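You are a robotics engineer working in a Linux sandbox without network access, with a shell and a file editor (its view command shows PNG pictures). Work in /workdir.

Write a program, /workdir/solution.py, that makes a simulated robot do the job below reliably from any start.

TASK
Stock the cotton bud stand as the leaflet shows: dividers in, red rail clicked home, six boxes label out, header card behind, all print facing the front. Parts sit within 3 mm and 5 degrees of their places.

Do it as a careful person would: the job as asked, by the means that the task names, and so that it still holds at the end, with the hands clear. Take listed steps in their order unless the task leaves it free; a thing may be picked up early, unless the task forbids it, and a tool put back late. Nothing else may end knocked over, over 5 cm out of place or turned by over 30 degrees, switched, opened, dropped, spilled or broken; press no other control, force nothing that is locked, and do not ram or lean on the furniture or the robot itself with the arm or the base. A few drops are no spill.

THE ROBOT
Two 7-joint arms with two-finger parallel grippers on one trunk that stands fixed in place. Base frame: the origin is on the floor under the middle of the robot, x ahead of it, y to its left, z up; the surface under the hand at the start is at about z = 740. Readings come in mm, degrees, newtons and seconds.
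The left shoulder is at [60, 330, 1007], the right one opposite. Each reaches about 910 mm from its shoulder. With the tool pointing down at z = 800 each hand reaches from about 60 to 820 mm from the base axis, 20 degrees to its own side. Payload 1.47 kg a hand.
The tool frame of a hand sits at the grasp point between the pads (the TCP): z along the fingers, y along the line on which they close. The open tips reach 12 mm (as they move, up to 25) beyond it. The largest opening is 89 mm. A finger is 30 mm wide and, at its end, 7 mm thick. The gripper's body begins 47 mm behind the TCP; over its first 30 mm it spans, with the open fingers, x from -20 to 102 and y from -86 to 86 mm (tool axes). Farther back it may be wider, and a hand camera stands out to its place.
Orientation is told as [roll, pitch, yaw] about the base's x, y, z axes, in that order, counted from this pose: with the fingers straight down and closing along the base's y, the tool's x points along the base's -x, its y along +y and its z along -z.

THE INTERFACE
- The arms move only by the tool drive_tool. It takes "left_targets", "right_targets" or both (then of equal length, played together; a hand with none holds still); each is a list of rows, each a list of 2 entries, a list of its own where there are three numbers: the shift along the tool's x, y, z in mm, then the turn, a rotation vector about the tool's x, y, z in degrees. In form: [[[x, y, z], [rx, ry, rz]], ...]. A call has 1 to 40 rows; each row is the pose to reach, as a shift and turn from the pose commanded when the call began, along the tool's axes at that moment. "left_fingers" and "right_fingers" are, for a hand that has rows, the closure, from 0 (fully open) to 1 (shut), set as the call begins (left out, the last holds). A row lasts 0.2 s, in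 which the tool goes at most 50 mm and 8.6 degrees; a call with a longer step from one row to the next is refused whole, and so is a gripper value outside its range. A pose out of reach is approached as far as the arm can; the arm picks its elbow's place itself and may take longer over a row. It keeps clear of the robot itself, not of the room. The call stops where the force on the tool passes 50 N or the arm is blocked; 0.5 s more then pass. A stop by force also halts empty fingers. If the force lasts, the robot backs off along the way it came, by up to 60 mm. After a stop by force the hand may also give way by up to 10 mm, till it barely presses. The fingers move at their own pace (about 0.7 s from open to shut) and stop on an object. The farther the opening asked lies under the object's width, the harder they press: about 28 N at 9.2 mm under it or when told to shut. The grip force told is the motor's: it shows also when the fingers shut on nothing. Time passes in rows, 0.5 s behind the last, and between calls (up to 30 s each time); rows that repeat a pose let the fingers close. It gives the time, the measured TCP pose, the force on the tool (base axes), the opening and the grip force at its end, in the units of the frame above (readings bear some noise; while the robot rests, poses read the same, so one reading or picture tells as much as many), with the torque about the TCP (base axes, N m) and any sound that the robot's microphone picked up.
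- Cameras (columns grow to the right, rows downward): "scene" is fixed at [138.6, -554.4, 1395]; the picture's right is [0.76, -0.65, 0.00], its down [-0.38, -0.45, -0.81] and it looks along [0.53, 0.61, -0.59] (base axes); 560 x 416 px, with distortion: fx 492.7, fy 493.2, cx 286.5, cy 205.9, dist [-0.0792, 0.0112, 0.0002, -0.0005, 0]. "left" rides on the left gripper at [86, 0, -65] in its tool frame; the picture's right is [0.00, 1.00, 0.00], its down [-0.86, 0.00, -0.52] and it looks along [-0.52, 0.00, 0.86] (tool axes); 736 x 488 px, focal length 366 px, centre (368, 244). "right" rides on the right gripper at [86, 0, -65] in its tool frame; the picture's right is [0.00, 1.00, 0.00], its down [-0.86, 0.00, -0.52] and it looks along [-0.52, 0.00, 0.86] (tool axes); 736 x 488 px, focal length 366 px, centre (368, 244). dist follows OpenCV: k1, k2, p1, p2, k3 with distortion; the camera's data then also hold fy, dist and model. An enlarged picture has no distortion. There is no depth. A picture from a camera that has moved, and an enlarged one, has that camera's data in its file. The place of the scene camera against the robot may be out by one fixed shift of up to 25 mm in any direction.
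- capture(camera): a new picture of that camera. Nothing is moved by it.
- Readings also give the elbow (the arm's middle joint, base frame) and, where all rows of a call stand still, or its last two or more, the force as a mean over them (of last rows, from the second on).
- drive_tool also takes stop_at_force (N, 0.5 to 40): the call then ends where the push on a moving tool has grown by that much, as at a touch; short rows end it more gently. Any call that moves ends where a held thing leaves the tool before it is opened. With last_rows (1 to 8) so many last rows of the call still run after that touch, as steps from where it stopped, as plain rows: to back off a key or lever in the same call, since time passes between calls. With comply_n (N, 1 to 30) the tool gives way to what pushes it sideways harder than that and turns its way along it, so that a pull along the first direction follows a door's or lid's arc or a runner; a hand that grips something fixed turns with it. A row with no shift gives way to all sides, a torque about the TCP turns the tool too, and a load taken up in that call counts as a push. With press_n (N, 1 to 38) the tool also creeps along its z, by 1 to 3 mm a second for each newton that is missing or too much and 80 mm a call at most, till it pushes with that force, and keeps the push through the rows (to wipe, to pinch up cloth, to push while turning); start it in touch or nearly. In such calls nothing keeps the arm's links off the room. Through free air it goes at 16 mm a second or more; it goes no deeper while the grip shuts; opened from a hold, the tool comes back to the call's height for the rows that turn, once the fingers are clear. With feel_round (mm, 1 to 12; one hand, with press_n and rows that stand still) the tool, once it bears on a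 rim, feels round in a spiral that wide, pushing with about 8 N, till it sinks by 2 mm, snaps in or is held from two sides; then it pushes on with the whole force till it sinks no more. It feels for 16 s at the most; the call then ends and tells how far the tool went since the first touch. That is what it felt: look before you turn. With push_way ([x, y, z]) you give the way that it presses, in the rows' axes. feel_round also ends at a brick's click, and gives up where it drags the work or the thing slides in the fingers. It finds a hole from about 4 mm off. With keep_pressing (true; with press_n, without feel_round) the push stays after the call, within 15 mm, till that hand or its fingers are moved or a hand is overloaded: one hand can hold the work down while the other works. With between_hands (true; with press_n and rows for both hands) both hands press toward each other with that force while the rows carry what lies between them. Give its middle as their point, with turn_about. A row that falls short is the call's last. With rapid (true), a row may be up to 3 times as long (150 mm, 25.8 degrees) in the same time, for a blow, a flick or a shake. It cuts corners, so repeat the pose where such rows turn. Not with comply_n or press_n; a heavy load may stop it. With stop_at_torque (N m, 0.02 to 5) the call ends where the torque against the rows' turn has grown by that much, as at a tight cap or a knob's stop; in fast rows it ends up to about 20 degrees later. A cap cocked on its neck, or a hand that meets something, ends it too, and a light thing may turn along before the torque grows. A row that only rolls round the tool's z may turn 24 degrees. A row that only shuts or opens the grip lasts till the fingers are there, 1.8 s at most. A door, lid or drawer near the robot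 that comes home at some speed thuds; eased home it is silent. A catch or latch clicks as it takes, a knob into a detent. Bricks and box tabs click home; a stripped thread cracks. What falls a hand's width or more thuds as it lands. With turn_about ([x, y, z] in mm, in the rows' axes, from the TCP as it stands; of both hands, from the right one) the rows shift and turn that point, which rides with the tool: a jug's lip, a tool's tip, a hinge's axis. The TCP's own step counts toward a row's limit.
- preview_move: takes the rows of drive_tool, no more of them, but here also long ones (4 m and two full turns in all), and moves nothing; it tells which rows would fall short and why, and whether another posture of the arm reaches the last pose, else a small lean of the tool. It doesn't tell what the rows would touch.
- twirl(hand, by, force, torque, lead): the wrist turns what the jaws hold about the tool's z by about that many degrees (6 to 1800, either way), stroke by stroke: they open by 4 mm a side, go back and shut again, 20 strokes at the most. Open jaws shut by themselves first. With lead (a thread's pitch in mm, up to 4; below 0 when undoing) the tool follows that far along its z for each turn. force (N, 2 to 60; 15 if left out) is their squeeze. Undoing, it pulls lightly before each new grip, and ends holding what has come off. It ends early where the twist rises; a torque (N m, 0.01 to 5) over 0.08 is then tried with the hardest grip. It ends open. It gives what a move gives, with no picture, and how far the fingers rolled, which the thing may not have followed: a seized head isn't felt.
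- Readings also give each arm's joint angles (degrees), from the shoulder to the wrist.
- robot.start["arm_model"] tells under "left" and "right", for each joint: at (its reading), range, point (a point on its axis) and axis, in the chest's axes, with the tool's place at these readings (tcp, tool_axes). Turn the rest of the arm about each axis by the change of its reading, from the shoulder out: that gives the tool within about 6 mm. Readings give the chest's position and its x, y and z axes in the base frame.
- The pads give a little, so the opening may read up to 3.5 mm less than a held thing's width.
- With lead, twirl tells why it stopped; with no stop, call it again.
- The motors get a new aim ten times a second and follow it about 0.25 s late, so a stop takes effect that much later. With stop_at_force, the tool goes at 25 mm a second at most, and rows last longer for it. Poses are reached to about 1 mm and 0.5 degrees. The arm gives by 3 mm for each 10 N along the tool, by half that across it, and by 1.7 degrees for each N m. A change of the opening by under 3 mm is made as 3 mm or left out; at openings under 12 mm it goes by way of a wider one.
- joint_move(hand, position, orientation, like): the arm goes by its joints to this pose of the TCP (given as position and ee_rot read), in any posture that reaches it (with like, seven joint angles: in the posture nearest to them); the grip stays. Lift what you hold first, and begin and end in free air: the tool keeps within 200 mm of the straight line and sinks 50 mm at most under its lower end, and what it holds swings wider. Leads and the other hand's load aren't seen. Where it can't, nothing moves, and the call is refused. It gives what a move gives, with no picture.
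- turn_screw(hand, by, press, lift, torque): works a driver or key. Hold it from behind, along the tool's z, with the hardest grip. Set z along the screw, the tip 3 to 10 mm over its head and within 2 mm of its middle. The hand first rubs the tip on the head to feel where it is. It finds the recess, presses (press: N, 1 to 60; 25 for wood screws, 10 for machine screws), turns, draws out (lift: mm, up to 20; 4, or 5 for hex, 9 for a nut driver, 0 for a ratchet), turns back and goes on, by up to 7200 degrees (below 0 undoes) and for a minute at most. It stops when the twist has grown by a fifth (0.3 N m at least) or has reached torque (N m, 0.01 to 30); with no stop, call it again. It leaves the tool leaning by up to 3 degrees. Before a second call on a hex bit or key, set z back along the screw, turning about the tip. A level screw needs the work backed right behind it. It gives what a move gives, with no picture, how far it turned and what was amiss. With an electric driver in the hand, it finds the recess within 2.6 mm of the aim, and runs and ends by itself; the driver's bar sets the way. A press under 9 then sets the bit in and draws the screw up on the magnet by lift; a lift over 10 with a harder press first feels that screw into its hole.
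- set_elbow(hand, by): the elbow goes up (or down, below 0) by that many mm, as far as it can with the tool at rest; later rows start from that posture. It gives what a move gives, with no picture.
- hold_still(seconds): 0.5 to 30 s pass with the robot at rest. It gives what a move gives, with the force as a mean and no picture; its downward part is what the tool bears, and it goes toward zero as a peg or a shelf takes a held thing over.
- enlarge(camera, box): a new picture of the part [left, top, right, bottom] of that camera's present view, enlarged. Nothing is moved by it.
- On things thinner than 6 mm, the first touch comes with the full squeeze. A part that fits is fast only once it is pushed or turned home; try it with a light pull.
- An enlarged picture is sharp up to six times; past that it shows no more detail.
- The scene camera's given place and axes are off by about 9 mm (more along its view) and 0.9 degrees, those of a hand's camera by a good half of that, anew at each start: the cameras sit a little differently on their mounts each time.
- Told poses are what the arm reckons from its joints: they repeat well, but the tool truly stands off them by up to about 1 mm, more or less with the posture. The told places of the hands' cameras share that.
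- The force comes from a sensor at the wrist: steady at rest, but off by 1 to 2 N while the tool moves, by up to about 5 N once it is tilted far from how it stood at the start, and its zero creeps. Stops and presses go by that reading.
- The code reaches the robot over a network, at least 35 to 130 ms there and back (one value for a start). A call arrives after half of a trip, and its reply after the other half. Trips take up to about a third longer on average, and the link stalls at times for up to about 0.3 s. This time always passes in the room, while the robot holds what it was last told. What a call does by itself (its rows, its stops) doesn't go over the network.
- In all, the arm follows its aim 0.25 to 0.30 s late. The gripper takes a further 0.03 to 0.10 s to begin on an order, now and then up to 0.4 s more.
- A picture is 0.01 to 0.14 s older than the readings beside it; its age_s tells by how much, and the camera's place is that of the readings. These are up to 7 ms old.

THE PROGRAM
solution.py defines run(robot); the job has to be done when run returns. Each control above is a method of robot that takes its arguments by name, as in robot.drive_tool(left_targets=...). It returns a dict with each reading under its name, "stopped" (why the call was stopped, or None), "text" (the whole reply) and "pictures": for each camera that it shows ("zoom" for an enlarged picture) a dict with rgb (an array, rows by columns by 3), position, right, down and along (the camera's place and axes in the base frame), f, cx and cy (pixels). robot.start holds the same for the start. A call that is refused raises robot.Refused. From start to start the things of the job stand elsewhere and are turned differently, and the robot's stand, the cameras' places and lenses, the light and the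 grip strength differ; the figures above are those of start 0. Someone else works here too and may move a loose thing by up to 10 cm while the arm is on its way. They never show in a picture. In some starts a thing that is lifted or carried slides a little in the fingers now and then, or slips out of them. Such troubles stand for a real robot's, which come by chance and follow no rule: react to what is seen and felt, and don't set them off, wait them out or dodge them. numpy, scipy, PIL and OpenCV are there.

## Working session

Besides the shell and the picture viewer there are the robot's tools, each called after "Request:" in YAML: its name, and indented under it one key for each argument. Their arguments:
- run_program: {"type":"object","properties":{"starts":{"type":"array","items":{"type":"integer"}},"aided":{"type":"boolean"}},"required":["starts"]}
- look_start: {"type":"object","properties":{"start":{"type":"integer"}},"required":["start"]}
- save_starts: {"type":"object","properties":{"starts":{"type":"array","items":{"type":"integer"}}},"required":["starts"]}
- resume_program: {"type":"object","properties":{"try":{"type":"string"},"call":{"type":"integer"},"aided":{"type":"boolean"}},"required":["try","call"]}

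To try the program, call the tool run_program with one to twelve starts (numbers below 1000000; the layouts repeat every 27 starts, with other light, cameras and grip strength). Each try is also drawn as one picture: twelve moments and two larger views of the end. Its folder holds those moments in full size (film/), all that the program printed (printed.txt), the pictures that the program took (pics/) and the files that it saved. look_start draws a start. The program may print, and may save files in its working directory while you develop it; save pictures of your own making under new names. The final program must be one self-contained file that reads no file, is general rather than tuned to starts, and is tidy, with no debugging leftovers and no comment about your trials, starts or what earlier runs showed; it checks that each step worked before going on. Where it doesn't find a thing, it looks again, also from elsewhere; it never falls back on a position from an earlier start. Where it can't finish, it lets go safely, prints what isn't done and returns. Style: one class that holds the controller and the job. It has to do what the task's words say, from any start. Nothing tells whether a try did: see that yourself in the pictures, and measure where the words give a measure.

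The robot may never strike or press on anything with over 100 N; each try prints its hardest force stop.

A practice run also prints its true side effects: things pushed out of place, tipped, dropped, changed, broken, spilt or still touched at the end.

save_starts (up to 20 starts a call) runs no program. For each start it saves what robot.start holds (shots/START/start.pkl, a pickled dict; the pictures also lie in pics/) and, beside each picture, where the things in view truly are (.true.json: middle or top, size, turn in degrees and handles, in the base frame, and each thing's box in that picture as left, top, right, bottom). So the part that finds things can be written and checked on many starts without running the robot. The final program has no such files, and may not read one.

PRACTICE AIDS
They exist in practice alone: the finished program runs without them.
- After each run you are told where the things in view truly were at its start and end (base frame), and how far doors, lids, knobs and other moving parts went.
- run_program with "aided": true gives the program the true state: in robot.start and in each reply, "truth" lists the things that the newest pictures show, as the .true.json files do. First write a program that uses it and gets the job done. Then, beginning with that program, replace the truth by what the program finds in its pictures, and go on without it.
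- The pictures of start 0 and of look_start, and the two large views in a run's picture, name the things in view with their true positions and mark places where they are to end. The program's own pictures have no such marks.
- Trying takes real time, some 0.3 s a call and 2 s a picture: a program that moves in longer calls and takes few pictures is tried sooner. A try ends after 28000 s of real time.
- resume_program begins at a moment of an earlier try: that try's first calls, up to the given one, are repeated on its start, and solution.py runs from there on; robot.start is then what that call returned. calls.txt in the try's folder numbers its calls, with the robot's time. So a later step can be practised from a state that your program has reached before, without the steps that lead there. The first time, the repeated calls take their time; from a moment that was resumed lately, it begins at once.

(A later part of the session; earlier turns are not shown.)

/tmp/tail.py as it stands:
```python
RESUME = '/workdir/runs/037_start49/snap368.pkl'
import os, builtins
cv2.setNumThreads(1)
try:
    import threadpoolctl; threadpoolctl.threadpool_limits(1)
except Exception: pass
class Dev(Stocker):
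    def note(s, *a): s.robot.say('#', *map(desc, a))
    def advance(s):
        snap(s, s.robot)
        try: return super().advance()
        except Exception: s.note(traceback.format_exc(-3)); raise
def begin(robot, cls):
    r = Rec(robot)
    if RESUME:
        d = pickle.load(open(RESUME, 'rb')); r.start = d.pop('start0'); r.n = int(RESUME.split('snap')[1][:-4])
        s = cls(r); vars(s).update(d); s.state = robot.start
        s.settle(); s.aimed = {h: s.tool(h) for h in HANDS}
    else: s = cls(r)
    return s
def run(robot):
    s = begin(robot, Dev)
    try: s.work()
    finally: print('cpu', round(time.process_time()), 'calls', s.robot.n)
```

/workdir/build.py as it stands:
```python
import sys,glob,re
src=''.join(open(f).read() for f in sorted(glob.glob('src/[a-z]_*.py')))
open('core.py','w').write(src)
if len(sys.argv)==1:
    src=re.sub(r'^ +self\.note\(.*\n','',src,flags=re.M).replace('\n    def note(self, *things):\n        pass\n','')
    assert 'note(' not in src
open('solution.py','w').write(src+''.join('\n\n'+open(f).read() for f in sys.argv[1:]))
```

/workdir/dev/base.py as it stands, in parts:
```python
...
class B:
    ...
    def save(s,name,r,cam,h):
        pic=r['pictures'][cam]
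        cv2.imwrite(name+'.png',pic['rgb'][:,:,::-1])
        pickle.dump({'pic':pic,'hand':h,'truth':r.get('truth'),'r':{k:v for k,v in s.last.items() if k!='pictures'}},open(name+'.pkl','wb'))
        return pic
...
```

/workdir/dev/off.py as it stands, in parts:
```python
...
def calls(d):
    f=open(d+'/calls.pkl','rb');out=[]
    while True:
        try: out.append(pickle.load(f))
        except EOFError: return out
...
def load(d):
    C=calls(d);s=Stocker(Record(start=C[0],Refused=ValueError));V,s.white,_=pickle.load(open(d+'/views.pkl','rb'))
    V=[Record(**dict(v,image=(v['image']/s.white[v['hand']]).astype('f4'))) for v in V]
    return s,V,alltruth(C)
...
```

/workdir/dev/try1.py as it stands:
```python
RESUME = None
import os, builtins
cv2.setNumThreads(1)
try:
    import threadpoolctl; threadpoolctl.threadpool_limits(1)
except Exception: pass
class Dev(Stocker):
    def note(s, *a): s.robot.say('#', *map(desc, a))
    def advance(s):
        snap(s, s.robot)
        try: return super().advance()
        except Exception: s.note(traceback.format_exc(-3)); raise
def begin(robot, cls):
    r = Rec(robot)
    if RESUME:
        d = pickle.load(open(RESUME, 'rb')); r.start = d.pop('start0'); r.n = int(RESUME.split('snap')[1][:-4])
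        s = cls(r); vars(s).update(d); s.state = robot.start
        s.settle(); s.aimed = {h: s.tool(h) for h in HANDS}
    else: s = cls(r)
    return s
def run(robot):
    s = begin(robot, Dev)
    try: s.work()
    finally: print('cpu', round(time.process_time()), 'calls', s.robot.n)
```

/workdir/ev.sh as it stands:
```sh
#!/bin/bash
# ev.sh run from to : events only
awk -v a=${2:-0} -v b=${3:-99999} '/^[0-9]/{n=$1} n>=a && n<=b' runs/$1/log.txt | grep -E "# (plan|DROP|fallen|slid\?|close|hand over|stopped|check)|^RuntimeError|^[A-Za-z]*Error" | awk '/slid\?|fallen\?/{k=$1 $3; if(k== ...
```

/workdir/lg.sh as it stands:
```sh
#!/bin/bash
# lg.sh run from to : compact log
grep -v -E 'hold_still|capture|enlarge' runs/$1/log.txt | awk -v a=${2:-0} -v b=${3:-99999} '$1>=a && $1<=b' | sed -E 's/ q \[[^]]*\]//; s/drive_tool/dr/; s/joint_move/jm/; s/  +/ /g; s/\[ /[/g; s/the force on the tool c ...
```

```bash
cd /workdir && cat src/b_motion.py
```

```text
class Stocker:
    """Drives both arms, keeps a model of the table, and does the job."""

    def __init__(self, robot):
        self.robot = robot
        self.state = robot.start
        chest = frame(*np.array(self.state['chest axes']), self.state['chest position'])
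        self.arms, self.mount = {}, {}
        for hand in HANDS:
            model, picture = self.state['arm_model'][hand], self.state['pictures'][hand]
            self.arms[hand] = Record(
                at=np.radians(model['at']), limits=np.radians(model['range']) + np.radians([7, -7]),
                points=carry(chest, model['point']), axes=unit(model['axis'] @ chest[:3, :3].T),
                tool=chest @ frame(*np.array(model['tool_axes']), model['tcp']))
            camera = frame(picture['right'], picture['down'], picture['along'], picture['position'])
            self.mount[hand] = inv(self.tool(hand)) @ from_step(to_step(camera))
        self.aimed = {hand: self.tool(hand) for hand in HANDS}
        self.white, self.things, self.calibrated, self.failed, self.staged = {}, {}, [], [], []
        self.fences = [block((280, 1200), (-1200, 1200), (TABLE, TABLE + 210)),
                       block((800, 1200), (-1200, 1200), (TABLE, TABLE + 280))]
        self.slots = self.places()
        self.held, self.surveyed, self.inspected, self.setbacks, self.stuck = None, False, False, 0, 0

    # ---- The robot ----

    def tool(self, hand):
        turned = Rotation.from_euler('xyz', self.state[hand + '_ee_rot'], degrees=True).as_matrix()
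        return frame(*(turned @ TOOL_DOWN).T, self.state[hand + '_position'])

    def joints(self, hand):
        return np.radians(self.state[hand + '_joint angles'])

    def opening(self, hand):
        return int(np.clip(round(self.state[hand + '_grip_width']), 0, 88))

    def force(self, hand):
        return np.array(self.state[hand + '_wrist_force'])

    def holds(self, hand):
        return self.held is not None and self.held.hand == hand

    def call(self, control, goals=None, **arguments):
        """Uses a control, notes what each hand was last told, and notices when the held part is gone."""
        self.state = getattr(self.robot, control)(**arguments)
        for hand, goal in (goals or {}).items():
            mm, degrees = gap(self.tool(hand), goal)
            short = (mm > 3 or degrees > 2) and np.linalg.norm(self.force(hand)) < 4
            self.aimed[hand] = self.tool(hand) if short or self.state['stopped'] else goal
        if self.held:
            hand, part, grasp = self.held.hand, self.held.part, self.held.grasp
            part.pose = self.tool(hand) @ inv(grasp.tool)
            if self.state[hand + '_grip_force'] < 4 or self.state[hand + '_grip_width'] < grasp.width * 0.6:
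                self.lay(part, grounded(part.pose, part.model))
                self.held, self.failed, part.lost = None, [], True
                raise RuntimeError(f'the {part.name} slipped out of the fingers')

    def settle(self, seconds=0.5):
        self.call('hold_still', seconds=seconds)

    def play(self, hand, way, touch=None, opening=None, **more):
        """Goes through poses, one a row; tells whether it got to the last one unstopped."""
        if touch:
            more['stop_at_force'] = touch
        if opening is not None:
            more[hand + '_fingers'] = float(np.clip(1 - opening / FULL_OPENING, 0, 1))
        for first in range(0, len(way), 40):
            poses = way[first:first + 40]
            rows = [to_step(inv(self.aimed[hand]) @ pose).reshape(2, 3).tolist() for pose in poses]
            self.call('drive_tool', {hand: poses[-1]}, **{hand + '_targets': rows}, **more)
            if self.aimed[hand] is not poses[-1]:
                return False
        return True

    def drive(self, hand, goal, pace=25.0, touch=None, opening=None):
        """Goes straight to a pose, at pace mm a row; tells whether it got there unstopped."""
        return self.play(hand, between(self.aimed[hand], goal, pace, min(pace / 2, 7.0)), touch, opening)

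    def glide(self, hand, way, touch=None, opening=None):
        """Goes through poses in free air; where it does not get through, it goes back the way it came."""
        start = self.aimed[hand]
        if not (self.play(hand, way, touch, opening) and self.is_at(hand, way[-1])):
            done = np.argmin([sum(gap(self.tool(hand), pose)) for pose in way])
            self.play(hand, through([self.aimed[hand]] + way[:done][::-1] + [start], 25, 7), touch=15)
            raise RuntimeError(f'the {hand} hand did not get through')

    def move(self, hand, goal, pace=25.0, touch=None, opening=None):
        """Goes straight to a pose through free air."""
        self.glide(hand, between(self.aimed[hand], goal, pace, min(pace / 2, 7.0)), touch, opening)

    def is_at(self, hand, goal):
        mm, degrees = gap(self.tool(hand), goal)
        return mm < 5 and degrees < 2.5

    def trim(self, hand, goal, point):
        """Makes up for what the arm has missed of a pose, as it shows at a point of the tool frame."""
        for _ in range(4):
            miss = carry(goal, point) - carry(self.tool(hand), point)
            if np.linalg.norm(miss[:2]) < 0.12:
                break
            self.drive(hand, shift(*miss[:2]) @ self.aimed[hand])

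    def fingers(self, hand, opening):
        self.play(hand, [self.aimed[hand]] * 3, opening=opening)

    # ---- Kinematics ----

    def forward(self, hand, joints):
        """The tool's pose, and a point on and the direction of each joint's axis."""
        arm, pose, points, axes = self.arms[hand], np.eye(4), [], []
        for point, axis, angle in zip(arm.points, arm.axes, np.degrees(joints - arm.at)):
            points.append(carry(pose, point))
            axes.append(pose[:3, :3] @ axis)
            pose = pose @ turn(axis, angle, point)
        return pose @ arm.tool, np.array(points), np.array(axes)

    def solve(self, hand, goal, joints, ease=0):
        """Joint angles for a pose, or None; the first ease steps also raise the elbow."""
        for step in range(ease + 20):
            tool, points, axes = self.forward(hand, joints)
            twist = cv2.Rodrigues(goal[:3, :3] @ tool[:3, :3].T)[0].ravel()
            error = np.r_[(goal[:3, 3] - tool[:3, 3]) / 300, twist]
            if step >= ease and np.linalg.norm(error) < 5e-4:
                return joints
            jacobian = np.vstack([np.cross(axes, tool[:3, 3] - points).T / 300, axes.T])
            pull = -joints * Z[[0, 0, 2, 0, 0, 0, 0]] * (step < ease)
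            change = pull + jacobian.T @ np.linalg.solve(
                jacobian @ jacobian.T + 2e-4 * np.eye(6), error - jacobian @ pull)
            change *= min(1, 0.5 / (np.abs(change).max() + 1e-9))
            joints = np.clip(joints + change, *self.arms[hand].limits.T)
        return None

    def postures(self, hand, goal):
        """Joint angles that reach a pose with the elbow up and the wrist not flipped over."""
        arm = self.arms[hand]
        wrist = carry(goal, (0, 0, -247)) - arm.points[0]
        for forearm, extra in product(np.radians([0, 70, -70]), (0, 2 * np.pi)):
            seed = np.array([np.arctan2(wrist[1], wrist[0]) * arm.axes[0, 2], 0.2, 0, 1.6, forearm, 1.0, 0])
            spin = inv(self.forward(hand, seed)[0]) @ goal
            seed[6] = np.arctan2(spin[0, 1] - spin[1, 0], spin[0, 0] + spin[1, 1])
            if extra and abs(seed[6]) < 2.2:
                continue
            seed[6] -= extra * np.sign(seed[6])
            joints = self.solve(hand, goal, seed, ease=10)
            if joints is not None and abs(joints[2]) < 0.7 and abs(joints[4]) < 2.0 and abs(joints[6]) < 2.8:
                yield joints

    def stretch(self, hand, tools):
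        """The least distance from shoulder to wrist that these poses ask for."""
        tools = np.asarray(tools)
        flange = tools[..., :3, 3] - 247 * tools[..., :3, 2] - self.arms[hand].points[0]
        along = (flange * tools[..., :3, 2]).sum(-1)
        return np.hypot(along, np.sqrt(np.abs((flange ** 2).sum(-1) - along ** 2)) - 76)

    def off_column(self, hand, points):
        """How far points lie from the column under an arm's shoulder, and from the other arm's upright part."""
        own, other = (points - self.arms[each].points[0] for each in (hand, OTHER[hand]))
        return np.minimum(np.linalg.norm(np.maximum(own, (-np.inf, -np.inf, 0)), axis=-1),
                          np.linalg.norm(other[..., :2], axis=-1) - 25)

    # ---- Room to move ----

    def limb(self, hand, joints, opening):
        """The bulk of a forearm and its hand in a posture."""
        tool, points, _ = self.forward(hand, joints)
        along = unit(points[4] - points[3])
        across = unit(np.cross(along, X + Y / 3 + Z / 7))
        return joined([(FOREARM, frame(along, across, np.cross(along, across), points[3])), (gripper(opening), tool)])

    def obstacles(self, hand, *but, arm=True):
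        """All that a hand must keep clear of, but for the named things and what it holds.

        A thing that no longer stands where it stood may stand anywhere near there.
        """
        but += (self.held.part.name,) if self.holds(hand) else ()
        placed = [(thing.model, thing.pose) for thing in self.things.values() if thing.name not in but]
        zones = [block((150, 1500), (-1500, 1500), (0, TABLE))] + self.fences
        for thing in self.things.values():
            if thing.lost and not thing.astray:
                rims = carry(thing.pose, thing.model.rims)
                zones.append(block(*zip(rims.min(0) - (80, 80, 0), rims.max(0) + (80, 80, 0))))
        placed.append((bulk(zones, 1e4), np.eye(4)))
        if arm:
            other = OTHER[hand]
            limb = self.limb(other, self.joints(other), self.opening(other))
            placed.append((limb, self.tool(other) @ inv(self.forward(other, self.joints(other))[0])))
        return joined(placed)

    def arm_clear(self, hand, joints, around):
        """Whether the forearm stays off the things around, and the wrist off the columns."""
        points = self.forward(hand, joints)[1]
        return (self.off_column(hand, points[4]) > COLUMN
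                and distance(np.linspace(points[3], points[4], 8), around.solids).min() > 62)

    def follow(self, hand, joints, tools, around):
        """The joint angles at the end of straight moves through these poses, or None."""
        for pose in through(tools, 70, 12):
            before, joints = joints, self.solve(hand, pose, joints)
            if joints is None or np.abs(joints - before).max() > 0.9 or not self.arm_clear(hand, joints, around):
                return None
        return joints

    def posture_for(self, hand, tools, around):
        """Joint angles at the first pose from which the arm gets through the others, or None."""
        for joints in self.postures(hand, tools[0]):
            if self.arm_clear(hand, joints, around) and self.follow(hand, joints, tools, around) is not None:
                return joints
        return None

    def traveller(self, hand):
        """A hand as it is about to set out: its pose, its posture, and its bulk with that of its load."""
        load = [(self.held.part.model, inv(self.held.grasp.tool))] if self.holds(hand) else []
        return Record(hand=hand, pose=self.tool(hand), joints=self.joints(hand), loaded=bool(load),
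                      bulk=joined([(gripper(self.opening(hand)), np.eye(4))] + load))

    def sweep(self, hand, first, last, straight=False):
        """The tool's poses between two postures: by the joints, or straight and turning about the vertical."""
        shares = np.linspace(0, 1, int(np.abs(last - first).max() / 0.06) + 2)
        tools = [self.forward(hand, first + share * (last - first))[0] for share in shares]
        if not straight:
            return tools
        spin = sum(to_step(b @ inv(a))[5] for a, b in zip(tools, tools[1:]))
        tilt, way = to_step(inv(turn(Z, spin) @ tools[0]) @ tools[-1])[3:], (tools[-1] - tools[0])[:3, 3]
        shares = np.linspace(0, 1, int(max(np.linalg.norm(way) / 20, (abs(spin) + np.linalg.norm(tilt)) / 6)) + 2)
        return [shift(*way * t) @ turn(Z, spin * t, tools[0][:3, 3]) @ tools[0] @ turn(tilt, t) for t in shares]

    def traverse(self, traveller, first, last, around, sag):
        """The tool's poses on a free way between two postures, or None; a load goes straight if it can."""
        hand = traveller.hand
        for straight in (True, False) if traveller.loaded else (False,):
            tools = self.sweep(hand, first, last, straight)
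            order = np.argsort((np.arange(len(tools)) + 2) % 5, kind='stable')
            if any(not in_free_air(traveller.bulk, tools[i], around, 17, sag) for i in order):
                continue
            if traveller.loaded:
                end = self.follow(hand, first, tools, around)
                if end is not None and np.abs(end - last).max() < 1.5:
                    return tools
            elif all(self.arm_clear(hand, joints, around) for joints in np.linspace(first, last, 12)):
                return tools
        return None

    def exits(self, hand, pose, mover, around, sag):
        """Ways from a pose out into free air that need no turning, the cheapest first."""
        along = unit(np.cross(pose[:3, 1], Z) + 1e-3 * pose[:3, 2] * (1, 1, 0))
        axes = np.array([30 * along, 30 * np.cross(Z, along), 16 * Z])
        room, farthest = clearance(mover, [pose], around, 80), max(self.stretch(hand, pose), WRIST_REACH)
        least = min(room - np.clip(room / 2, 0.6, 1.5), 8)
        queue, done, ends = [(0.0, (0, 0, 0), None, [pose, pose])], set(), []
        while queue and queue[0][0] < 420:
            cost, cell, _, way = heapq.heappop(queue)
            if cell in done or cost and self.stretch(hand, way[-1]) > farthest:
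                continue
            room = clearance(mover, between(*way[-2:], 12 if least > 2 else 5, 5), around, 20)
            if room < least:
                continue
            done.add(cell)
            end = way[-1][:3, 3]
            if (all(np.linalg.norm(end - other) > 12 + cost / 4 for other in ends)
                    and in_free_air(mover, way[-1], around, 20, sag)):
                ends.append(end)
                yield Record(cost=cost, way=way, least=least, end=end, joints=None, tried=False)
            for step in product((0, 1, -1), (0, 1, -1), (0, 1, 2)):
                onward = tuple(np.add(cell, step))
                if onward not in done:
                    price = np.linalg.norm(step @ axes) * (1 + (20 - room) / 25)
                    heapq.heappush(queue, (cost + price, onward, cell, way + [shift(*onward @ axes) @ pose]))

    def open_up(self, hand, exit_, joints, mover, around):
        """Straightens a way out, and tells whether the arm can follow it."""
        if not exit_.tried:
            way, rest = exit_.way[:1], exit_.way[2:]
            while rest:
                far = next(k for k in range(len(rest) - 1, -1, -1) if k == 0 or clearance(
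                    mover, between(way[-1], rest[k], 12 if exit_.least > 2 else 5, 5), around) >= exit_.least)
                way, rest = way + [rest[far]], rest[far + 1:]
            exit_.way, exit_.joints, exit_.tried = way, self.follow(hand, joints, way, around), True
        return exit_.joints is not None

    def route(self, traveller, goal, posture, around, sag=0):
        """A way to a pose: out into free air, across with sag mm more room below, and in again; or None."""
        hand, mover = traveller.hand, traveller.bulk
        sources = [self.exits(hand, pose, mover, around, sag) for pose in (traveller.pose, goal)]
        outs, ins, refused = [], [], set()
        for number in (1, 5, 15, 45):
            for known, source in zip((outs, ins), sources):
                known += islice(source, number - len(known))
            pairs = sorted(product(outs, ins), key=lambda pair: (
                pair[0].cost + pair[1].cost + 0.7 * np.linalg.norm(pair[0].end - pair[1].end)))
            for out, into in pairs:
                if ((id(out), id(into)) in refused or not self.open_up(hand, out, traveller.joints, mover, around)
                        or not self.open_up(hand, into, posture, mover, around)):
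                    continue
                refused.add((id(out), id(into)))
                tools = self.traverse(traveller, out.joints, into.joints, around, sag)
                if tools:
                    return Record(out=out, into=into, tools=tools)
        return None

    def travel(self, hand, goal, posture):
        """Takes a hand and its load to a pose; failing a direct route, it goes home first, and then the other hand."""
        if max(gap(self.tool(hand), goal)) < 2:
            return
        self.failed.append((hand, goal))
        for next_ in (hand, OTHER[hand], None):
            trip = self.traveller(hand), goal, posture, self.obstacles(hand)
            route = self.holds(hand) and self.route(*trip, sag=18) or self.route(*trip)
            if route:
                self.pass_along(hand, route)
                self.failed.pop()
                return
            if next_ == hand or next_ and not self.holds(next_):
                self.go_home(next_)
        raise RuntimeError(f'the {hand} hand has no free route')

    def failures(self, hand, tools):
        """How often, in the present step, a hand has failed to get to a pose like each of these."""
        return sum((np.linalg.norm(tools[..., :3, 3] - pose[:3, 3], axis=-1) < 70)
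                   & ((tools[..., :3, :3] * pose[:3, :3]).sum((-1, -2)) > 2.8)
                   for which, pose in self.failed if which == hand)

    def pass_along(self, hand, route):
        for pose in route.out.way[1:]:
            self.move(hand, pose, pace=12, touch=5)
        first, last, end = route.out.joints, route.into.joints, route.into.way[-1]
        if self.holds(hand):
            self.glide(hand, through([self.aimed[hand]] + route.tools[1:-1] + [end], 25, 7))
        else:
            turns = np.abs(last - first) * (1, 1, 1, 1, 1, 1, 0.4)
            for joints in np.linspace(first, last, int(turns.max()) + 2)[1:]:
                self.swing(hand, end if np.allclose(joints, last) else self.forward(hand, joints)[0], joints)
        for pose in route.into.way[-2::-1]:
            self.move(hand, pose, pace=12, touch=5)

    def swing(self, hand, pose, joints):
        """Goes to a pose by the joints, or in rows along the same way where that is refused."""
        try:
            self.call('joint_move', {hand: pose}, hand=hand, position=pose[:3, 3].tolist(),
                      orientation=roll_pitch_yaw(pose).tolist(), like=np.degrees(joints).tolist())
        except self.robot.Refused:
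            tools = [self.aimed[hand]] + self.sweep(hand, self.joints(hand), joints)[1:-1] + [pose]
            self.glide(hand, through(tools, 45, 8))
        if self.state['stopped'] or not self.is_at(hand, pose):
            raise RuntimeError(f'the {hand} hand did not get through')

    def home(self, hand):
        pose = shift(400, 330 * SIDE[hand], TABLE + 420) @ turn(Z, 180) @ frame(*TOOL_DOWN, 0 * X)
        return pose, next(self.postures(hand, pose))

    def at_home(self, hand):
        return max(gap(self.tool(hand), self.home(hand)[0])) < 5

    def go_home(self, hand):
        """Takes a hand up and to its own side, if there is a route."""
        if not self.at_home(hand):
            route = self.route(self.traveller(hand), *self.home(hand), self.obstacles(hand))
            if route:
                self.pass_along(hand, route)

    def prepare(self, hand, opening):
        """Sets empty fingers to an opening; where there is no room for that, the hand goes home first."""
        around = self.obstacles(hand)
        if any(clearance(gripper(int(each)), [self.tool(hand)], around) < 4
               for each in np.linspace(self.opening(hand), opening, 4)[1:]):
            self.go_home(hand)
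        self.fingers(hand, opening)

    def aim(self, hand, target, eye, spin=0):
        """Brings a hand's camera near to eye, looking at target, its wrist spun by about so much."""
        around, mover, options = self.obstacles(hand), self.traveller(hand).bulk, []
        toward = unit((self.arms[hand].points[0] - target) * (1, 1, 0))
        for nearer, higher, extra in product((0, 50, 100, 160, 230), (0, 50, 110, 180), (0, 20, -20, 45, -45, 80, -80)):
            place = eye + nearer * toward + higher * Z
            along = unit(target - place)
            right = unit(np.cross(along, Z - toward))
            camera = frame(right, np.cross(along, right), along, place) @ turn(Z, spin + extra)
            pose = camera @ turn(X, -5) @ inv(self.mount[hand])
            options.append((nearer + higher + abs(extra) * 1.5 + 200 * self.failures(hand, pose), pose))
        for _, pose in sorted(options, key=lambda option: option[0]):
            if self.stretch(hand, pose) < WRIST_REACH - 10 and clearance(mover, [pose], around, 35) >= 35:
                posture = self.posture_for(hand, [pose], around)
                if posture is not None:
                    return self.travel(hand, pose, posture)
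        raise RuntimeError(f'the {hand} camera has no place to look from')
```

View /workdir/runs/049_start135/film.png

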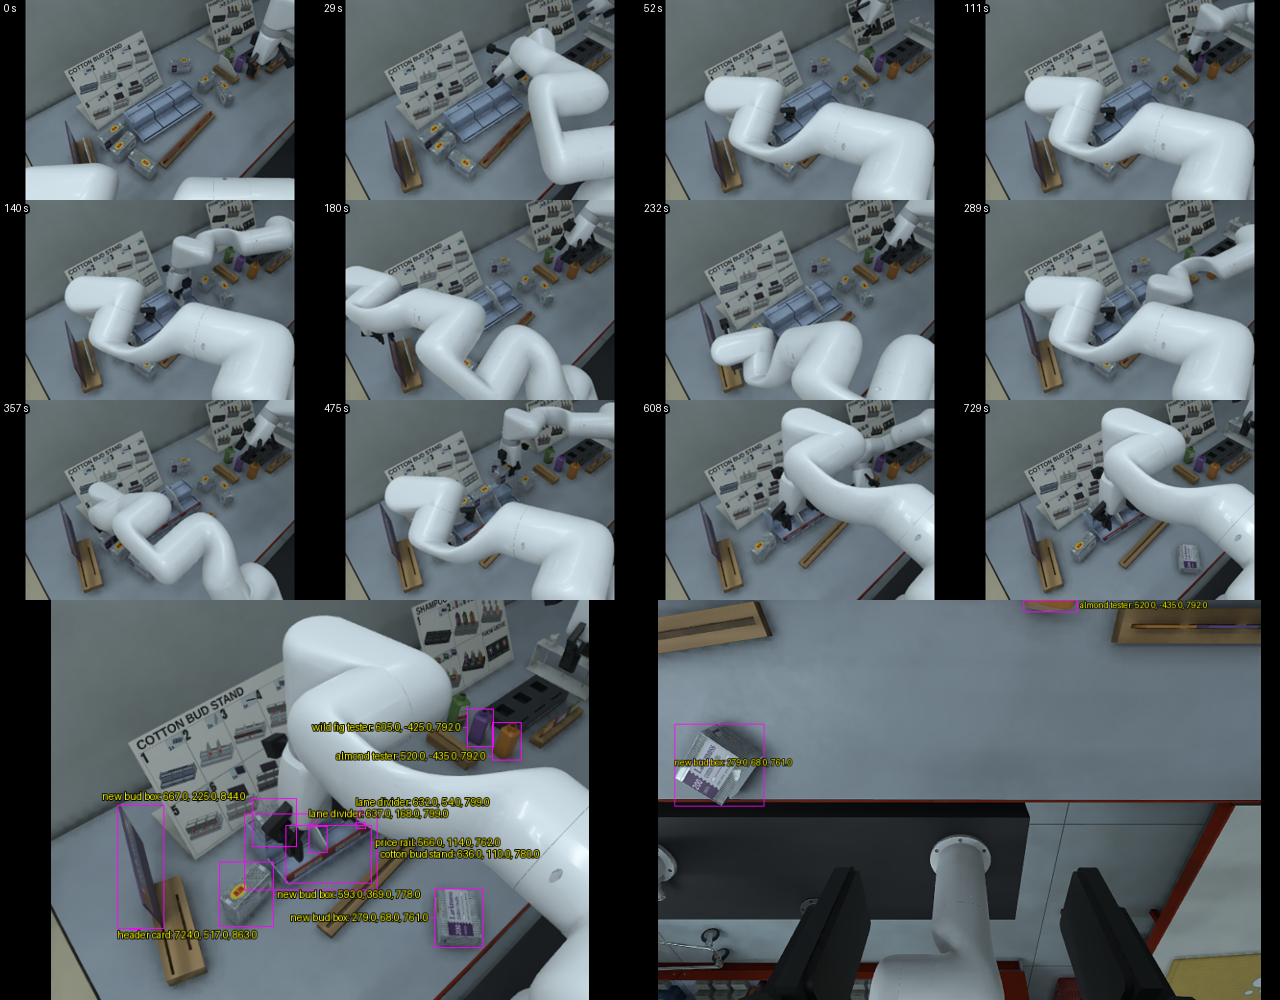

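```bash
cd /workdir && cat res.sh; sed -n 1,80p dev/rec.py | cut -c1-200; grep -E "^31[3-8] " runs/049_start135/log.txt | cut -c1-400; sed -n 312,320p runs/049_start135/calls.txt | cut -c1-200
cat > solution.py <<'E'
from PIL import Image
def run(robot):
    for cam in ('scene','right','left'):
        r=robot.capture(camera=cam)
        Image.fromarray(r['pictures'][cam]['rgb']).save(cam+'_x.png')
        print([ (t['name'],t.get('centre'),t.get('turn'),t.get('size')) for t in r.get('truth',[]) if 'box' in t['name']])
E
```

```text
#!/bin/bash
# res.sh run call [tail]: build with resume from snapshot
sed "s#^RESUME = None#RESUME = '/workdir/runs/$1/snap$2.pkl'#" ${3:-dev/try1.py} > /tmp/tail.py; python build.py dev/rec.py /tmp/tail.py
import pickle, time, traceback
np.set_printoptions(precision=2, suppress=True, linewidth=200)
class Rec:
    """records every call and reply for offline replay"""
    def __init__(s, robot):
        s.robot = robot; s.Refused = robot.Refused; s.start = robot.start; s.n = 0; s.truth = robot.start.get('truth')
        s.f = open('calls.pkl', 'wb'); pickle.dump(robot.start, s.f); s.log = open('log.txt', 'w')
    def __getattr__(s, name):
        def call(**kw):
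            s.n += 1
            try:
                r = getattr(s.robot, name)(**kw)
            except s.Refused as e:
                pickle.dump((name, kw, str(e)), s.f); s.f.flush(); s.say('REFUSED', name, e); raise
            pickle.dump((name, kw, r), s.f); s.f.flush()
            if r.get('truth'): s.truth = r['truth']
            h = kw.get('hand') or kw.get('camera') or ('left' if 'left_targets' in kw else 'right' if 'right_targets' in kw else None)
            if name in ('capture', 'enlarge') or not h: s.say(' ', name, h or '')
            else:
                extra = [l for l in r['text'].split('\n') if 'heard' in l.lower() or 'click' in l.lower() or 'thud' in l.lower() or 'short' in l.lower()]
                s.say(' ', name, h, 't', r['time_s'], r[h + '_position'], r[h + '_ee_rot'], 'q', [round(a) for a in r[h + '_joint angles']], 'F', r[h + '_wrist_force'], 'w', r[h + '_grip_width'], r[h 
            return r
        return call
    def say(s, *a):
        print(s.n, *a, file=s.log, flush=True)
def desc(t):
    if isinstance(t, Record) and hasattr(t, 'pose'):
        p = t.pose; e = Rotation.from_matrix(p[:3, :3]).as_euler('xyz', degrees=True)
        return f'[{t.name} {p[:3,3].round(1)} {e.round(1)} s={t.score:.2f} n={t.count}]'
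    return round(t, 2) if isinstance(t, float) else t
def snap(s, r, **more):
    pickle.dump(dict({k: v for k, v in vars(s).items() if k not in ('robot', 'note', 'state', 'dropping', 'draw_stand')}, start0=r.start, **more), open(f'snap{r.n}.pkl', 'wb'))
313   drive_tool right t 611.1 [492.2, -168.6, 784.3] [0.7, 44.9, -25.6] q [5, 42, 4, 92, 22, 85, -155] F [0.2, 0.3, 0.0] w 75.9 18.6  
314   drive_tool right t 612.4 [492.7, -168.7, 812.8] [0.8, 44.9, -25.5] q [4, 39, 5, 92, 21, 88, -154] F [0.5, 0.2, 0.4] w 75.9 18.6  
315   drive_tool right t 614.8 [492.1, -168.9, 844.9] [0.8, 44.8, -25.5] q [4, 36, 5, 91, 21, 91, -152] F [0.5, 0.2, 0.1] w 75.9 18.6  
316   drive_tool right t 623.0 [370.3, -70.1, 843.9] [0.2, -44.9, 177.3] q [32, 28, -5, 104, 23, 89, 20] F [0.4, 0.6, 1.3] w 75.9 15.6  
317   drive_tool right t 624.1 [370.4, -71.0, 844.0] [0.2, -44.9, 177.2] q [32, 28, -5, 104, 22, 89, 20] F [0.8, 0.1, 0.8] w 75.9 16.5 stopped in row 1 (right hand): the force on the tool changed by as muc 
318   drive_tool right t 625.0 [370.5, -69.6, 843.8] [0.0, -45.2, 177.3] q [32, 28, -5, 104, 23, 90, 20] F [0.8, -0.1, 1.3] w 75.9 15.7  
318 # Traceback (most recent call last):
312 609.8 s drive_tool
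313 611.1 s drive_tool
314 612.4 s drive_tool
315 614.8 s drive_tool
316 623.0 s drive_tool
317 624.1 s drive_tool
318 625.0 s drive_tool
319 627.2 s hold_still
320 630.4 s drive_tool
```

Request:
resume_program:
  try: "049_start135"
  call: 316
  aided: true

```text
start 135: the program ran to its end; ended at 624 s after 3 calls; force stops 0; side effects: bs buds4 is still touched; picture: runs/050_start135/film.png
truly, at the start (base frame, mm): cotton bud stand middle [636.0, 110.0, 780.0], turned -93.0 degrees; lane divider middle [631.0, 505.0, 798.0], turned -17.0 degrees; lane divider middle [619.0, -329.0, 798.0], turned -3.0 degrees; header card middle [643.0, 544.0, 841.0], turned -17.0 degrees; new bud box middle [482.0, 357.0, 778.0], turned -167.0 degrees; new bud box middle [593.0, 369.0, 778.0], turned 103.0 degrees; new bud box middle [668.0, 378.0, 778.0], turned -84.0 degrees; new bud box middle [518.0, -187.0, 778.0], turned -27.0 degrees; new bud box middle [630.0, -176.0, 778.0], turned 98.0 degrees; new bud box middle [814.0, -159.0, 778.0], turned -120.0 degrees; price rail middle [463.0, 114.0, 761.0], turned -82.0 degrees; large wash carton middle [400.0, 778.0, 807.0], turned -96.0 degrees; price card middle [290.0, 780.0, 776.0], turned 180.0 degrees; price card rest middle [290.0, 780.0, 751.0], turned -180.0 degrees; small cream carton middle [500.0, 780.0, 785.0], turned -177.0 degrees; rail rest middle [463.0, 114.0, 747.0], turned -82.0 degrees
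truly, at the end (base frame, mm): cotton bud stand middle [636.0, 110.0, 780.0], turned -93.0 degrees; lane divider middle [637.0, 168.0, 799.0], turned -3.0 degrees; lane divider middle [632.0, 54.0, 799.0], turned -3.0 degrees; header card middle [724.0, 517.0, 863.0], turned -17.0 degrees; new bud box middle [667.0, 225.0, 844.0], turned -92.0 degrees; new bud box middle [593.0, 369.0, 778.0], turned 103.0 degrees; new bud box middle [365.0, -70.0, 793.0], turned 167.0 degrees; price rail middle [566.0, 114.0, 762.0], turned -93.0 degrees; rail rest middle [463.0, 114.0, 747.0], turned -82.0 degrees; divider rest middle [619.0, -329.0, 755.0], turned -3.0 degrees; almond tester middle [520.0, -435.0, 792.0], turned -10.0 degrees; wild fig tester middle [605.0, -425.0, 792.0], turned -78.0 degrees
[('new bud box', [667.0, 225.0, 844.0], None, [107.0, 43.0, 76.0]), ('new bud box', [593.0, 369.0, 778.0], None, [107.0, 43.0, 76.0]), ('new bud box', [661.0, 109.0, 844.0], None, [107.0, 43.0, 76.0]), ('new bud box', [656.0, -5.0, 844.0], None, [107.0, 43.0, 76.0]), ('new bud box', [365.0, -70.0, 794.0], None, [107.0, 43.0, 76.0]), ('new bud box', [814.0, -159.0, 778.0], None, [107.0, 43.0, 76.0])]
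[('new bud box', [667.0, 225.0, 844.0], None, [107.0, 43.0, 76.0]), ('new bud box', [593.0, 369.0, 778.0], None, [107.0, 43.0, 76.0]), ('new bud box', [661.0, 109.0, 844.0], None, [107.0, 43.0, 76.0]), ('new bud box', [365.0, -70.0, 794.0], None, [107.0, 43.0, 76.0])]
[('new bud box', [667.0, 225.0, 844.0], None, [107.0, 43.0, 76.0]), ('new bud box', [593.0, 369.0, 778.0], None, [107.0, 43.0, 76.0]), ('new bud box', [365.0, -70.0, 794.0], None, [107.0, 43.0, 76.0])]
```

```bash
cd /workdir && python - <<'E'
from PIL import Image
import glob
ims=[Image.open(f'runs/050_start135/{c}_x.png') for c in ('scene','right')]
w=sum(i.width for i in ims);h=max(i.height for i in ims)
m=Image.new('RGB',(w,h));x=0
for i in ims: m.paste(i,(x,0));x+=i.width
m.save('m.png')
E
```

```text
(no output)
```

View /workdir/m.png

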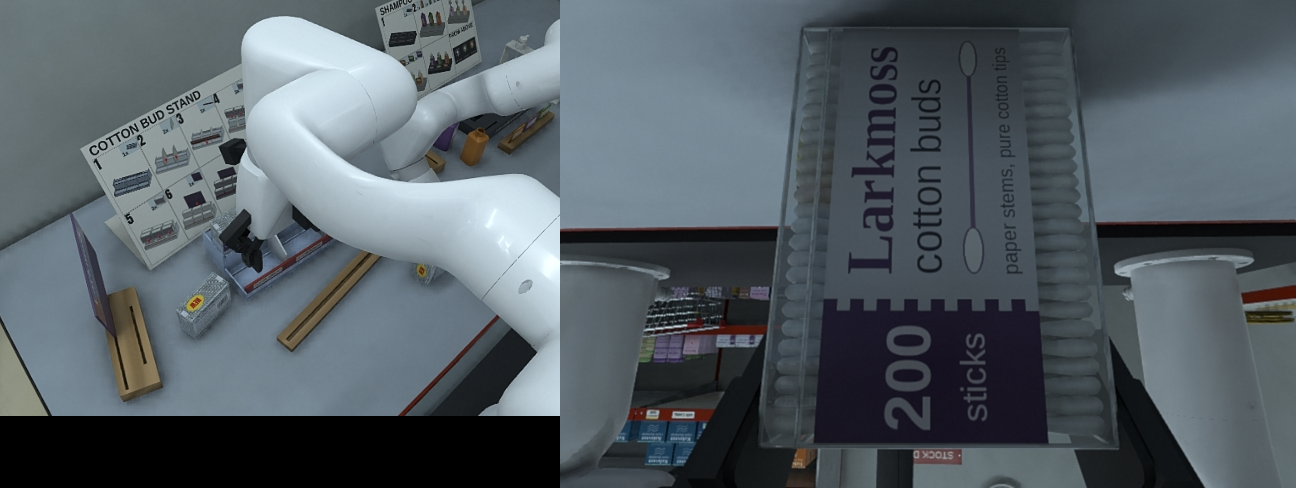

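```bash
cd /workdir && n=$(awk '/^[0-9]/{n=$1} /^RuntimeError/{print n; exit}' runs/049_start141/log.txt); echo $n; W=200 ./lg.sh 049_start141 $((n-12)) $((n+8)); echo; for r in 137 138 139; do ./ev.sh 049_start$r | grep -B2 -A6 '!!' | cut -c1-260; echo; done; python -m dev.final runs/049_* | cut -c1-200
```

```text
353
341 jm right t 700.7 [501.4, -134.5, 1074.5] [11.3, -24.5, 42.1] F [0.0, -0.2, -0.2] w 57.2 0.1 
342 dr right t 702.1 [501.4, -134.5, 1074.4] [11.2, -24.5, 42.1] F [0.0, -0.3, -0.2] w 88.8 0.1 
343 dr left t 703.8 [491.9, 358.4, 1083.3] [-20.4, -22.3, -31.7] F [0.6, 0.2, -0.1] w 64.7 0.1 
344 jm left t 706.7 [672.7, 380.0, 1005.6] [15.5, 1.2, -152.2] F [0.8, 0.0, -0.1] w 64.7 0.0 
345 jm left t 709.6 [816.4, 327.8, 873.0] [-15.0, -0.1, 87.1] F [1.2, -0.3, 0.2] w 64.7 0.1 
346 dr left t 710.9 [816.4, 328.2, 856.9] [-14.9, -0.1, 87.2] F [1.2, -0.3, 0.5] w 64.7 0.0 
348 # close look [box 2 [831.1 335.8 740.4] [-0.1 -0.1 -92.6] s=0.84 n=231]
349 dr left t 713.1 [815.8, 327.5, 857.8] [-15.0, -0.1, 87.2] F [0.9, -0.3, 0.7] w 64.7 0.0 
350 dr left t 716.6 [829.7, 327.0, 806.0] [-15.0, -0.1, 87.2] F [1.2, -0.5, 0.4] w 64.7 0.1 
351 dr left t 718.0 [830.0, 326.9, 809.1] [-15.1, -0.1, 87.2] F [1.0, -0.4, 3.4] w 48.0 23.5 
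352 dr left t 719.8 [828.8, 327.2, 816.1] [-14.8, 0.1, 87.4] F [1.4, -0.3, -0.7] w 44.5 15.7 
353 dr left t 720.9 [831.2, 326.8, 813.9] [-15.4, -0.1, 87.4] F [0.1, 0.2, 4.0] w 43.6 14.1 
353 # Traceback (most recent call last):
355 dr left t 726.2 [831.1, 327.0, 873.3] [-15.6, -0.1, 87.4] F [0.9, -0.2, -0.8] w 43.2 15.4 
356 dr left t 740.1 [708.1, 272.8, 985.3] [-15.6, -0.1, 87.3] F [1.2, -0.3, -0.8] w 43.2 15.9 
357 dr left t 743.2 [648.1, 274.8, 1001.3] [-15.6, -0.1, 87.4] F [1.3, -0.5, -0.6] w 43.2 15.3 
358 dr left t 747.6 [358.5, 90.2, 843.3] [-8.6, 0.1, 84.3] F [0.7, 0.3, -0.8] w 43.2 15.1 
359 dr left t 748.9 [358.7, 90.4, 826.9] [-8.6, 0.1, 84.3] F [1.0, 0.0, -0.7] w 43.2 15.8 
360 dr left t 751.4 [358.6, 90.3, 812.7] [-8.6, 0.0, 84.3] F [0.6, -0.2, 0.8] w 43.2 15.6 stopped in row 9 (left hand): TOUCH
361 dr left t 753.0 [358.5, 90.3, 812.7] [-8.6, 0.1, 84.3] F [0.7, -0.1, 0.1] w 78.4 0.0 

100 # plan left divider left 2.84 34 4 [-38.37 0. 57.3 176.69 0. 34.35]
106 # close look [left divider [585.1 491.3 745.8] [-2. -0. -13.5] s=0.40 n=73] [card rest [589.7 510.8 740.1] [0. -0. -13.5] s=0.73 n=32] [card [705.
!! the left divider is not where it was
132 # slid? [left divider [592.5 489.4 745.5] [-0.1 0. -13.6] s=0.96 n=542] [card rest [597. 508.9 739.5] [0.1 -0.1 -13.5] s=0.89 n=541] [card [708.4 
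132 # plan left divider left 3.08 34 4 [-28.85 0. 64.08 173.87 0. 46.59]
138 # close look [left divider [592. 489.7 745.5] [0. -0. -13.5] s=0.87 n=89] [card rest [596.6 509.1 739.9] [0.1 -0.1 -13.5] s=0.89 n=39] [card [709.
162 # stopped 0.02 [-0.18 -0.27 -0. -0.01 0.04 0. ]
167 # check [left divider [695.3 147.2 745.9] [0.2 -0. -5.5] s=0.87 n=161] [0.02 -0.11 -0.03 0.17 -0.05 0.05] 0.0
167 # plan rail left 1.99 15 6 [0. 0. 41.72 180. 0. 0. ]

102 # plan left divider left 3.11 34 4 [-33.19 0. 61. 173.87 0. 46.59]
108 # close look [left divider [691.8 365.3 746. ] [-0.1 -0. 16.4] s=0.69 n=88] [card rest [685.2 384.5 740.1] [0.1 0. 16.5] s=0.73 n=32] [card [782. 
!! the way to the left divider is not free
110 # plan left divider left 3.26 34 4 [-37.39 0. 57.71 0. 150. 0. ]
117 # close look [left divider [686. 363.6 746.1] [-0.1 -0. 16.3] s=0.94 n=82] [card rest [680.2 382.7 739.7] [0. -0. 16.3] s=0.93 n=68] [card [772.4 
142 # stopped 0.82 [-0.69 -0.3 0.92 -0.08 -0.14 -0.06]
147 # check [left divider [629.3 5.8 746.2] [-0. -0.1 1.1] s=0.94 n=155] [-0.62 -0.07 0.16 0.11 0.04 0.13] 0.0
147 # plan rail left 1.97 15 6 [0. 0. 41.72 180. 0. 0. ]
153 # close look [rail [457.8 -38.2 744.7] [0.1 0.1 -81.3] s=0.95 n=91] [rail rest [457.6 -36.8 739.5] [0. 0. -81.3] s=0.89 n=42]

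84 # plan card left 1.52 42 4 [-2.51 0. 172.77 179.56 0. 12.56]
92 # close look [card [728.6 490.3 745.8] [0.4 0. 26.4] s=0.40 n=65] [card rest [737.3 471.5 740.4] [0.1 -0. 26.4] s=0.91 n=59] [left divider [745.7 4
!! the card is not where it was
115 # slid? [card [727.8 491.7 745.9] [0.8 -0.1 26.4] s=0.90 n=436] [card rest [737.5 471.8 739.8] [-0. -0. 26.4] s=0.78 n=518] [left divider [746.2 4
115 # plan card left 1.52 42 4 [-2.51 0. 172.77 179.56 0. 12.56]
120 # close look [card [728.3 490. 746.2] [0.4 -0.1 26.4] s=0.50 n=65] [card rest [737.4 471.4 739.9] [-0.1 -0. 26.4] s=0.92 n=56] [left divider [746.
132 # plan left divider left 3.09 34 4 [-33.19 0. 61. 173.87 0. 46.59]
138 # close look [left divider [745.9 453.7 746.2] [-0.2 -0.1 26. ] s=0.88 n=84] [card rest [737.1 471.9 740.1] [-0.1 -0. 26.2] s=0.88 n=35] [card [82
161 # stopped 0.29 [0.45 -0.12 0.27 0.06 0.03 -0.08]

133 d(0,1,1) d(0,1,1) r(0,0,0) b(0,1,0) b(0,0,0) b(-1,1,0) b(0,-1,0) b(0,-2,0) b(-1,-1,0) c(-2,1,0)
134 d(0,2,0) d(0,1,0) r(1,1,0) b(0,1,0) b(0,0,0) b(-1,0,0) b(0,-2,0) b(0,0,0) b(0,-2,0) c(-1,-1,0 t1)
135 d(-1,1,1) d(0,0,1) r(0,0,0) b(0,0,0) b(-1,0,0) b(-1,1,0) b(0,69,48) b(-1,69,48) b(-1,70,48) c(-411,-5,-8 t15)
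136 d(0,0,0) d(-1,-1,0) r(0,0,0) b(-1,-1,0) b(-1,-1,0) b(-1,-1,0) b(-1,-1,0) b(-1,-1,0) b(-2,-1,0) c(1,1,0 t1)
137 d(0,1,0) d(-1,1,0) r(0,0,0) b(0,0,0) b(0,-1,0) b(-1,1,0) b(-1,1,0) b(-1,-2,0) b(-1,0,0) c(0,-1,0 t1)
138 d(0,1,1) d(0,-1,1) r(1,0,0) b(0,0,0) b(1,0,0) b(0,0,0) b(0,-1,0) b(0,-1,0) b(0,-1,0) c(1,2,0 t1)
139 d(0,0,0) d(0,1,0) r(0,0,0) b(0,0,0) b(0,0,0) b(0,0,0) b(0,-1,0) b(1,-2,0) b(0,-1,0) c(0,-2,0 t2)
140 d(0,0,1) d(0,1,1) r(-1,0,0) b(0,-1,0) b(-1,0,0) b(-1,-1,0) b(0,-1,0) b(2,0,0) b(-1,-3,0) c(0,-2,0 t2)
141 d(0,0,0) d(-1,0,0) r(0,0,0) b(-2,-1,0) b(0,-1,0) b(-1,0,0) b(0,-2,0) b(1,-2,0) b(-1,0,0) c(0,-2,0 t1)
142 d(-1,-1,0) d(0,0,0) r(0,0,0) b(0,0,0) b(0,1,0) b(0,0,0) b(-1,0,0) b(0,-1,0) b(-1,-2,0) c(-1,-1,0 t1)
143 d(0,0,0) d(0,1,0) r(-1,0,0) b(0,-1,0) b(0,1,0) b(0,-3,0) b(0,-1,0) b(0,-1,0) b(-1,-2,0) c(1,-2,0 t1)
144 d(-1,0,0) d(-1,-1,0) r(-1,0,0) b(0,0,0) b(0,0,0) b(0,-1,0) b(0,1,0) b(0,1,0) b(0,-2,0) c(1,-1,0 t1)
```

```bash
cd /workdir && cat dev/final.py; python - <<'E'
import pickle
f=open('runs/049_start140/calls.pkl','rb');L=[]
try:
    while 1: L.append(pickle.load(f))
except EOFError: pass
for c in L[::-1]:
    if isinstance(c,tuple) and isinstance(c[2],dict) and c[2].get('truth'):
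        for t in c[2]['truth']: print({k:v for k,v in t.items() if k!='box'})
        break
E
```

```text
"""python -m dev.final runs... : last true offsets (stand frame) of the parts from their places"""
from dev.off import *
for d in sys.argv[1:]:
    C=calls(d);T=[c[2]['truth'] for c in C[1:] if isinstance(c[2],dict) and c[2].get('truth')]
    if not T: continue
    T=T[-1];st=[t for t in T if 'stand' in t['name']][0];S=shift(*st['centre'][:2],740)@turn(Z,st['yaw']);out=[]
    P=[(sl.kind,carry(sl.place,SHAPES[sl.kind].corners).min(0)/2+carry(sl.place,SHAPES[sl.kind].corners).max(0)/2) for sl in Stocker.places()]
    for kind,p in P:
        c=[(carry(inv(S),t['centre'])-p,t) for t in T if kind in t['name']]
        if not c: out.append('?');continue
        o,t=min(c,key=lambda e:np.linalg.norm(e[0]));out.append(f"{kind[0]}({o[0]:.0f},{o[1]:.0f},{o[2]:.0f}"+(f" t{t['tilt']}" if t['tilt'] else '')+')')
    print(d.split('start')[1],' '.join(out).replace('-0','0'))
{'name': 'cotton bud stand', 'centre': [655.0, 134.0, 780.0], 'size': [349.0, 161.0, 80.0], 'yaw': -95.0, 'tilt': 0, 'foot_top_z': [740.0, 820.0]}
{'name': 'lane divider', 'centre': [659.0, 191.0, 799.0], 'size': [127.0, 4.0, 105.0], 'yaw': -5.0, 'tilt': 0, 'foot_top_z': [746.0, 851.0]}
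{'name': 'lane divider', 'centre': [648.0, 77.0, 799.0], 'size': [127.0, 4.0, 105.0], 'yaw': -5.0, 'tilt': 0, 'foot_top_z': [746.0, 851.0]}
{'name': 'header card', 'centre': [724.0, 128.0, 871.0], 'size': [200.0, 4.0, 190.0], 'yaw': -95.0, 'tilt': 2, 'foot_top_z': [776.0, 966.0]}
{'name': 'new bud box', 'centre': [679.0, 132.0, 844.0], 'size': [107.0, 43.0, 76.0], 'yaw': -95.0, 'tilt': 0, 'foot_top_z': [806.0, 882.0]}
{'name': 'new bud box', 'centre': [690.0, 247.0, 844.0], 'size': [107.0, 43.0, 76.0], 'yaw': -95.0, 'tilt': 0, 'foot_top_z': [806.0, 882.0]}
{'name': 'new bud box', 'centre': [599.0, 24.0, 796.0], 'size': [107.0, 43.0, 76.0], 'yaw': -95.0, 'tilt': 0, 'foot_top_z': [758.0, 834.0]}
{'name': 'new bud box', 'centre': [621.0, 251.0, 796.0], 'size': [107.0, 43.0, 76.0], 'yaw': -96.0, 'tilt': 0, 'foot_top_z': [758.0, 834.0]}
{'name': 'new bud box', 'centre': [611.0, 138.0, 796.0], 'size': [107.0, 43.0, 76.0], 'yaw': -95.0, 'tilt': 0, 'foot_top_z': [758.0, 834.0]}
{'name': 'new bud box', 'centre': [669.0, 18.0, 844.0], 'size': [107.0, 43.0, 76.0], 'yaw': -95.0, 'tilt': 0, 'foot_top_z': [806.0, 882.0]}
{'name': 'price rail', 'centre': [585.0, 141.0, 762.0], 'size': [338.0, 6.0, 32.0], 'yaw': -95.0, 'tilt': 0, 'foot_top_z': [746.0, 778.0]}
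{'name': 'almond tester', 'centre': [520.0, -385.0, 792.0], 'size': [44.0, 44.0, 105.0], 'yaw': -10.0, 'tilt': 0, 'foot_top_z': [740.0, 845.0]}
{'name': 'wild fig tester', 'centre': [605.0, -375.0, 792.0], 'size': [44.0, 44.0, 105.0], 'yaw': -78.0, 'tilt': 0, 'foot_top_z': [740.0, 845.0]}
{'name': 'almond ticket', 'centre': [480.0, -535.0, 771.0], 'size': [60.0, 3.0, 52.0], 'yaw': -90.0, 'tilt': 0, 'foot_top_z': [745.0, 797.0]}
```

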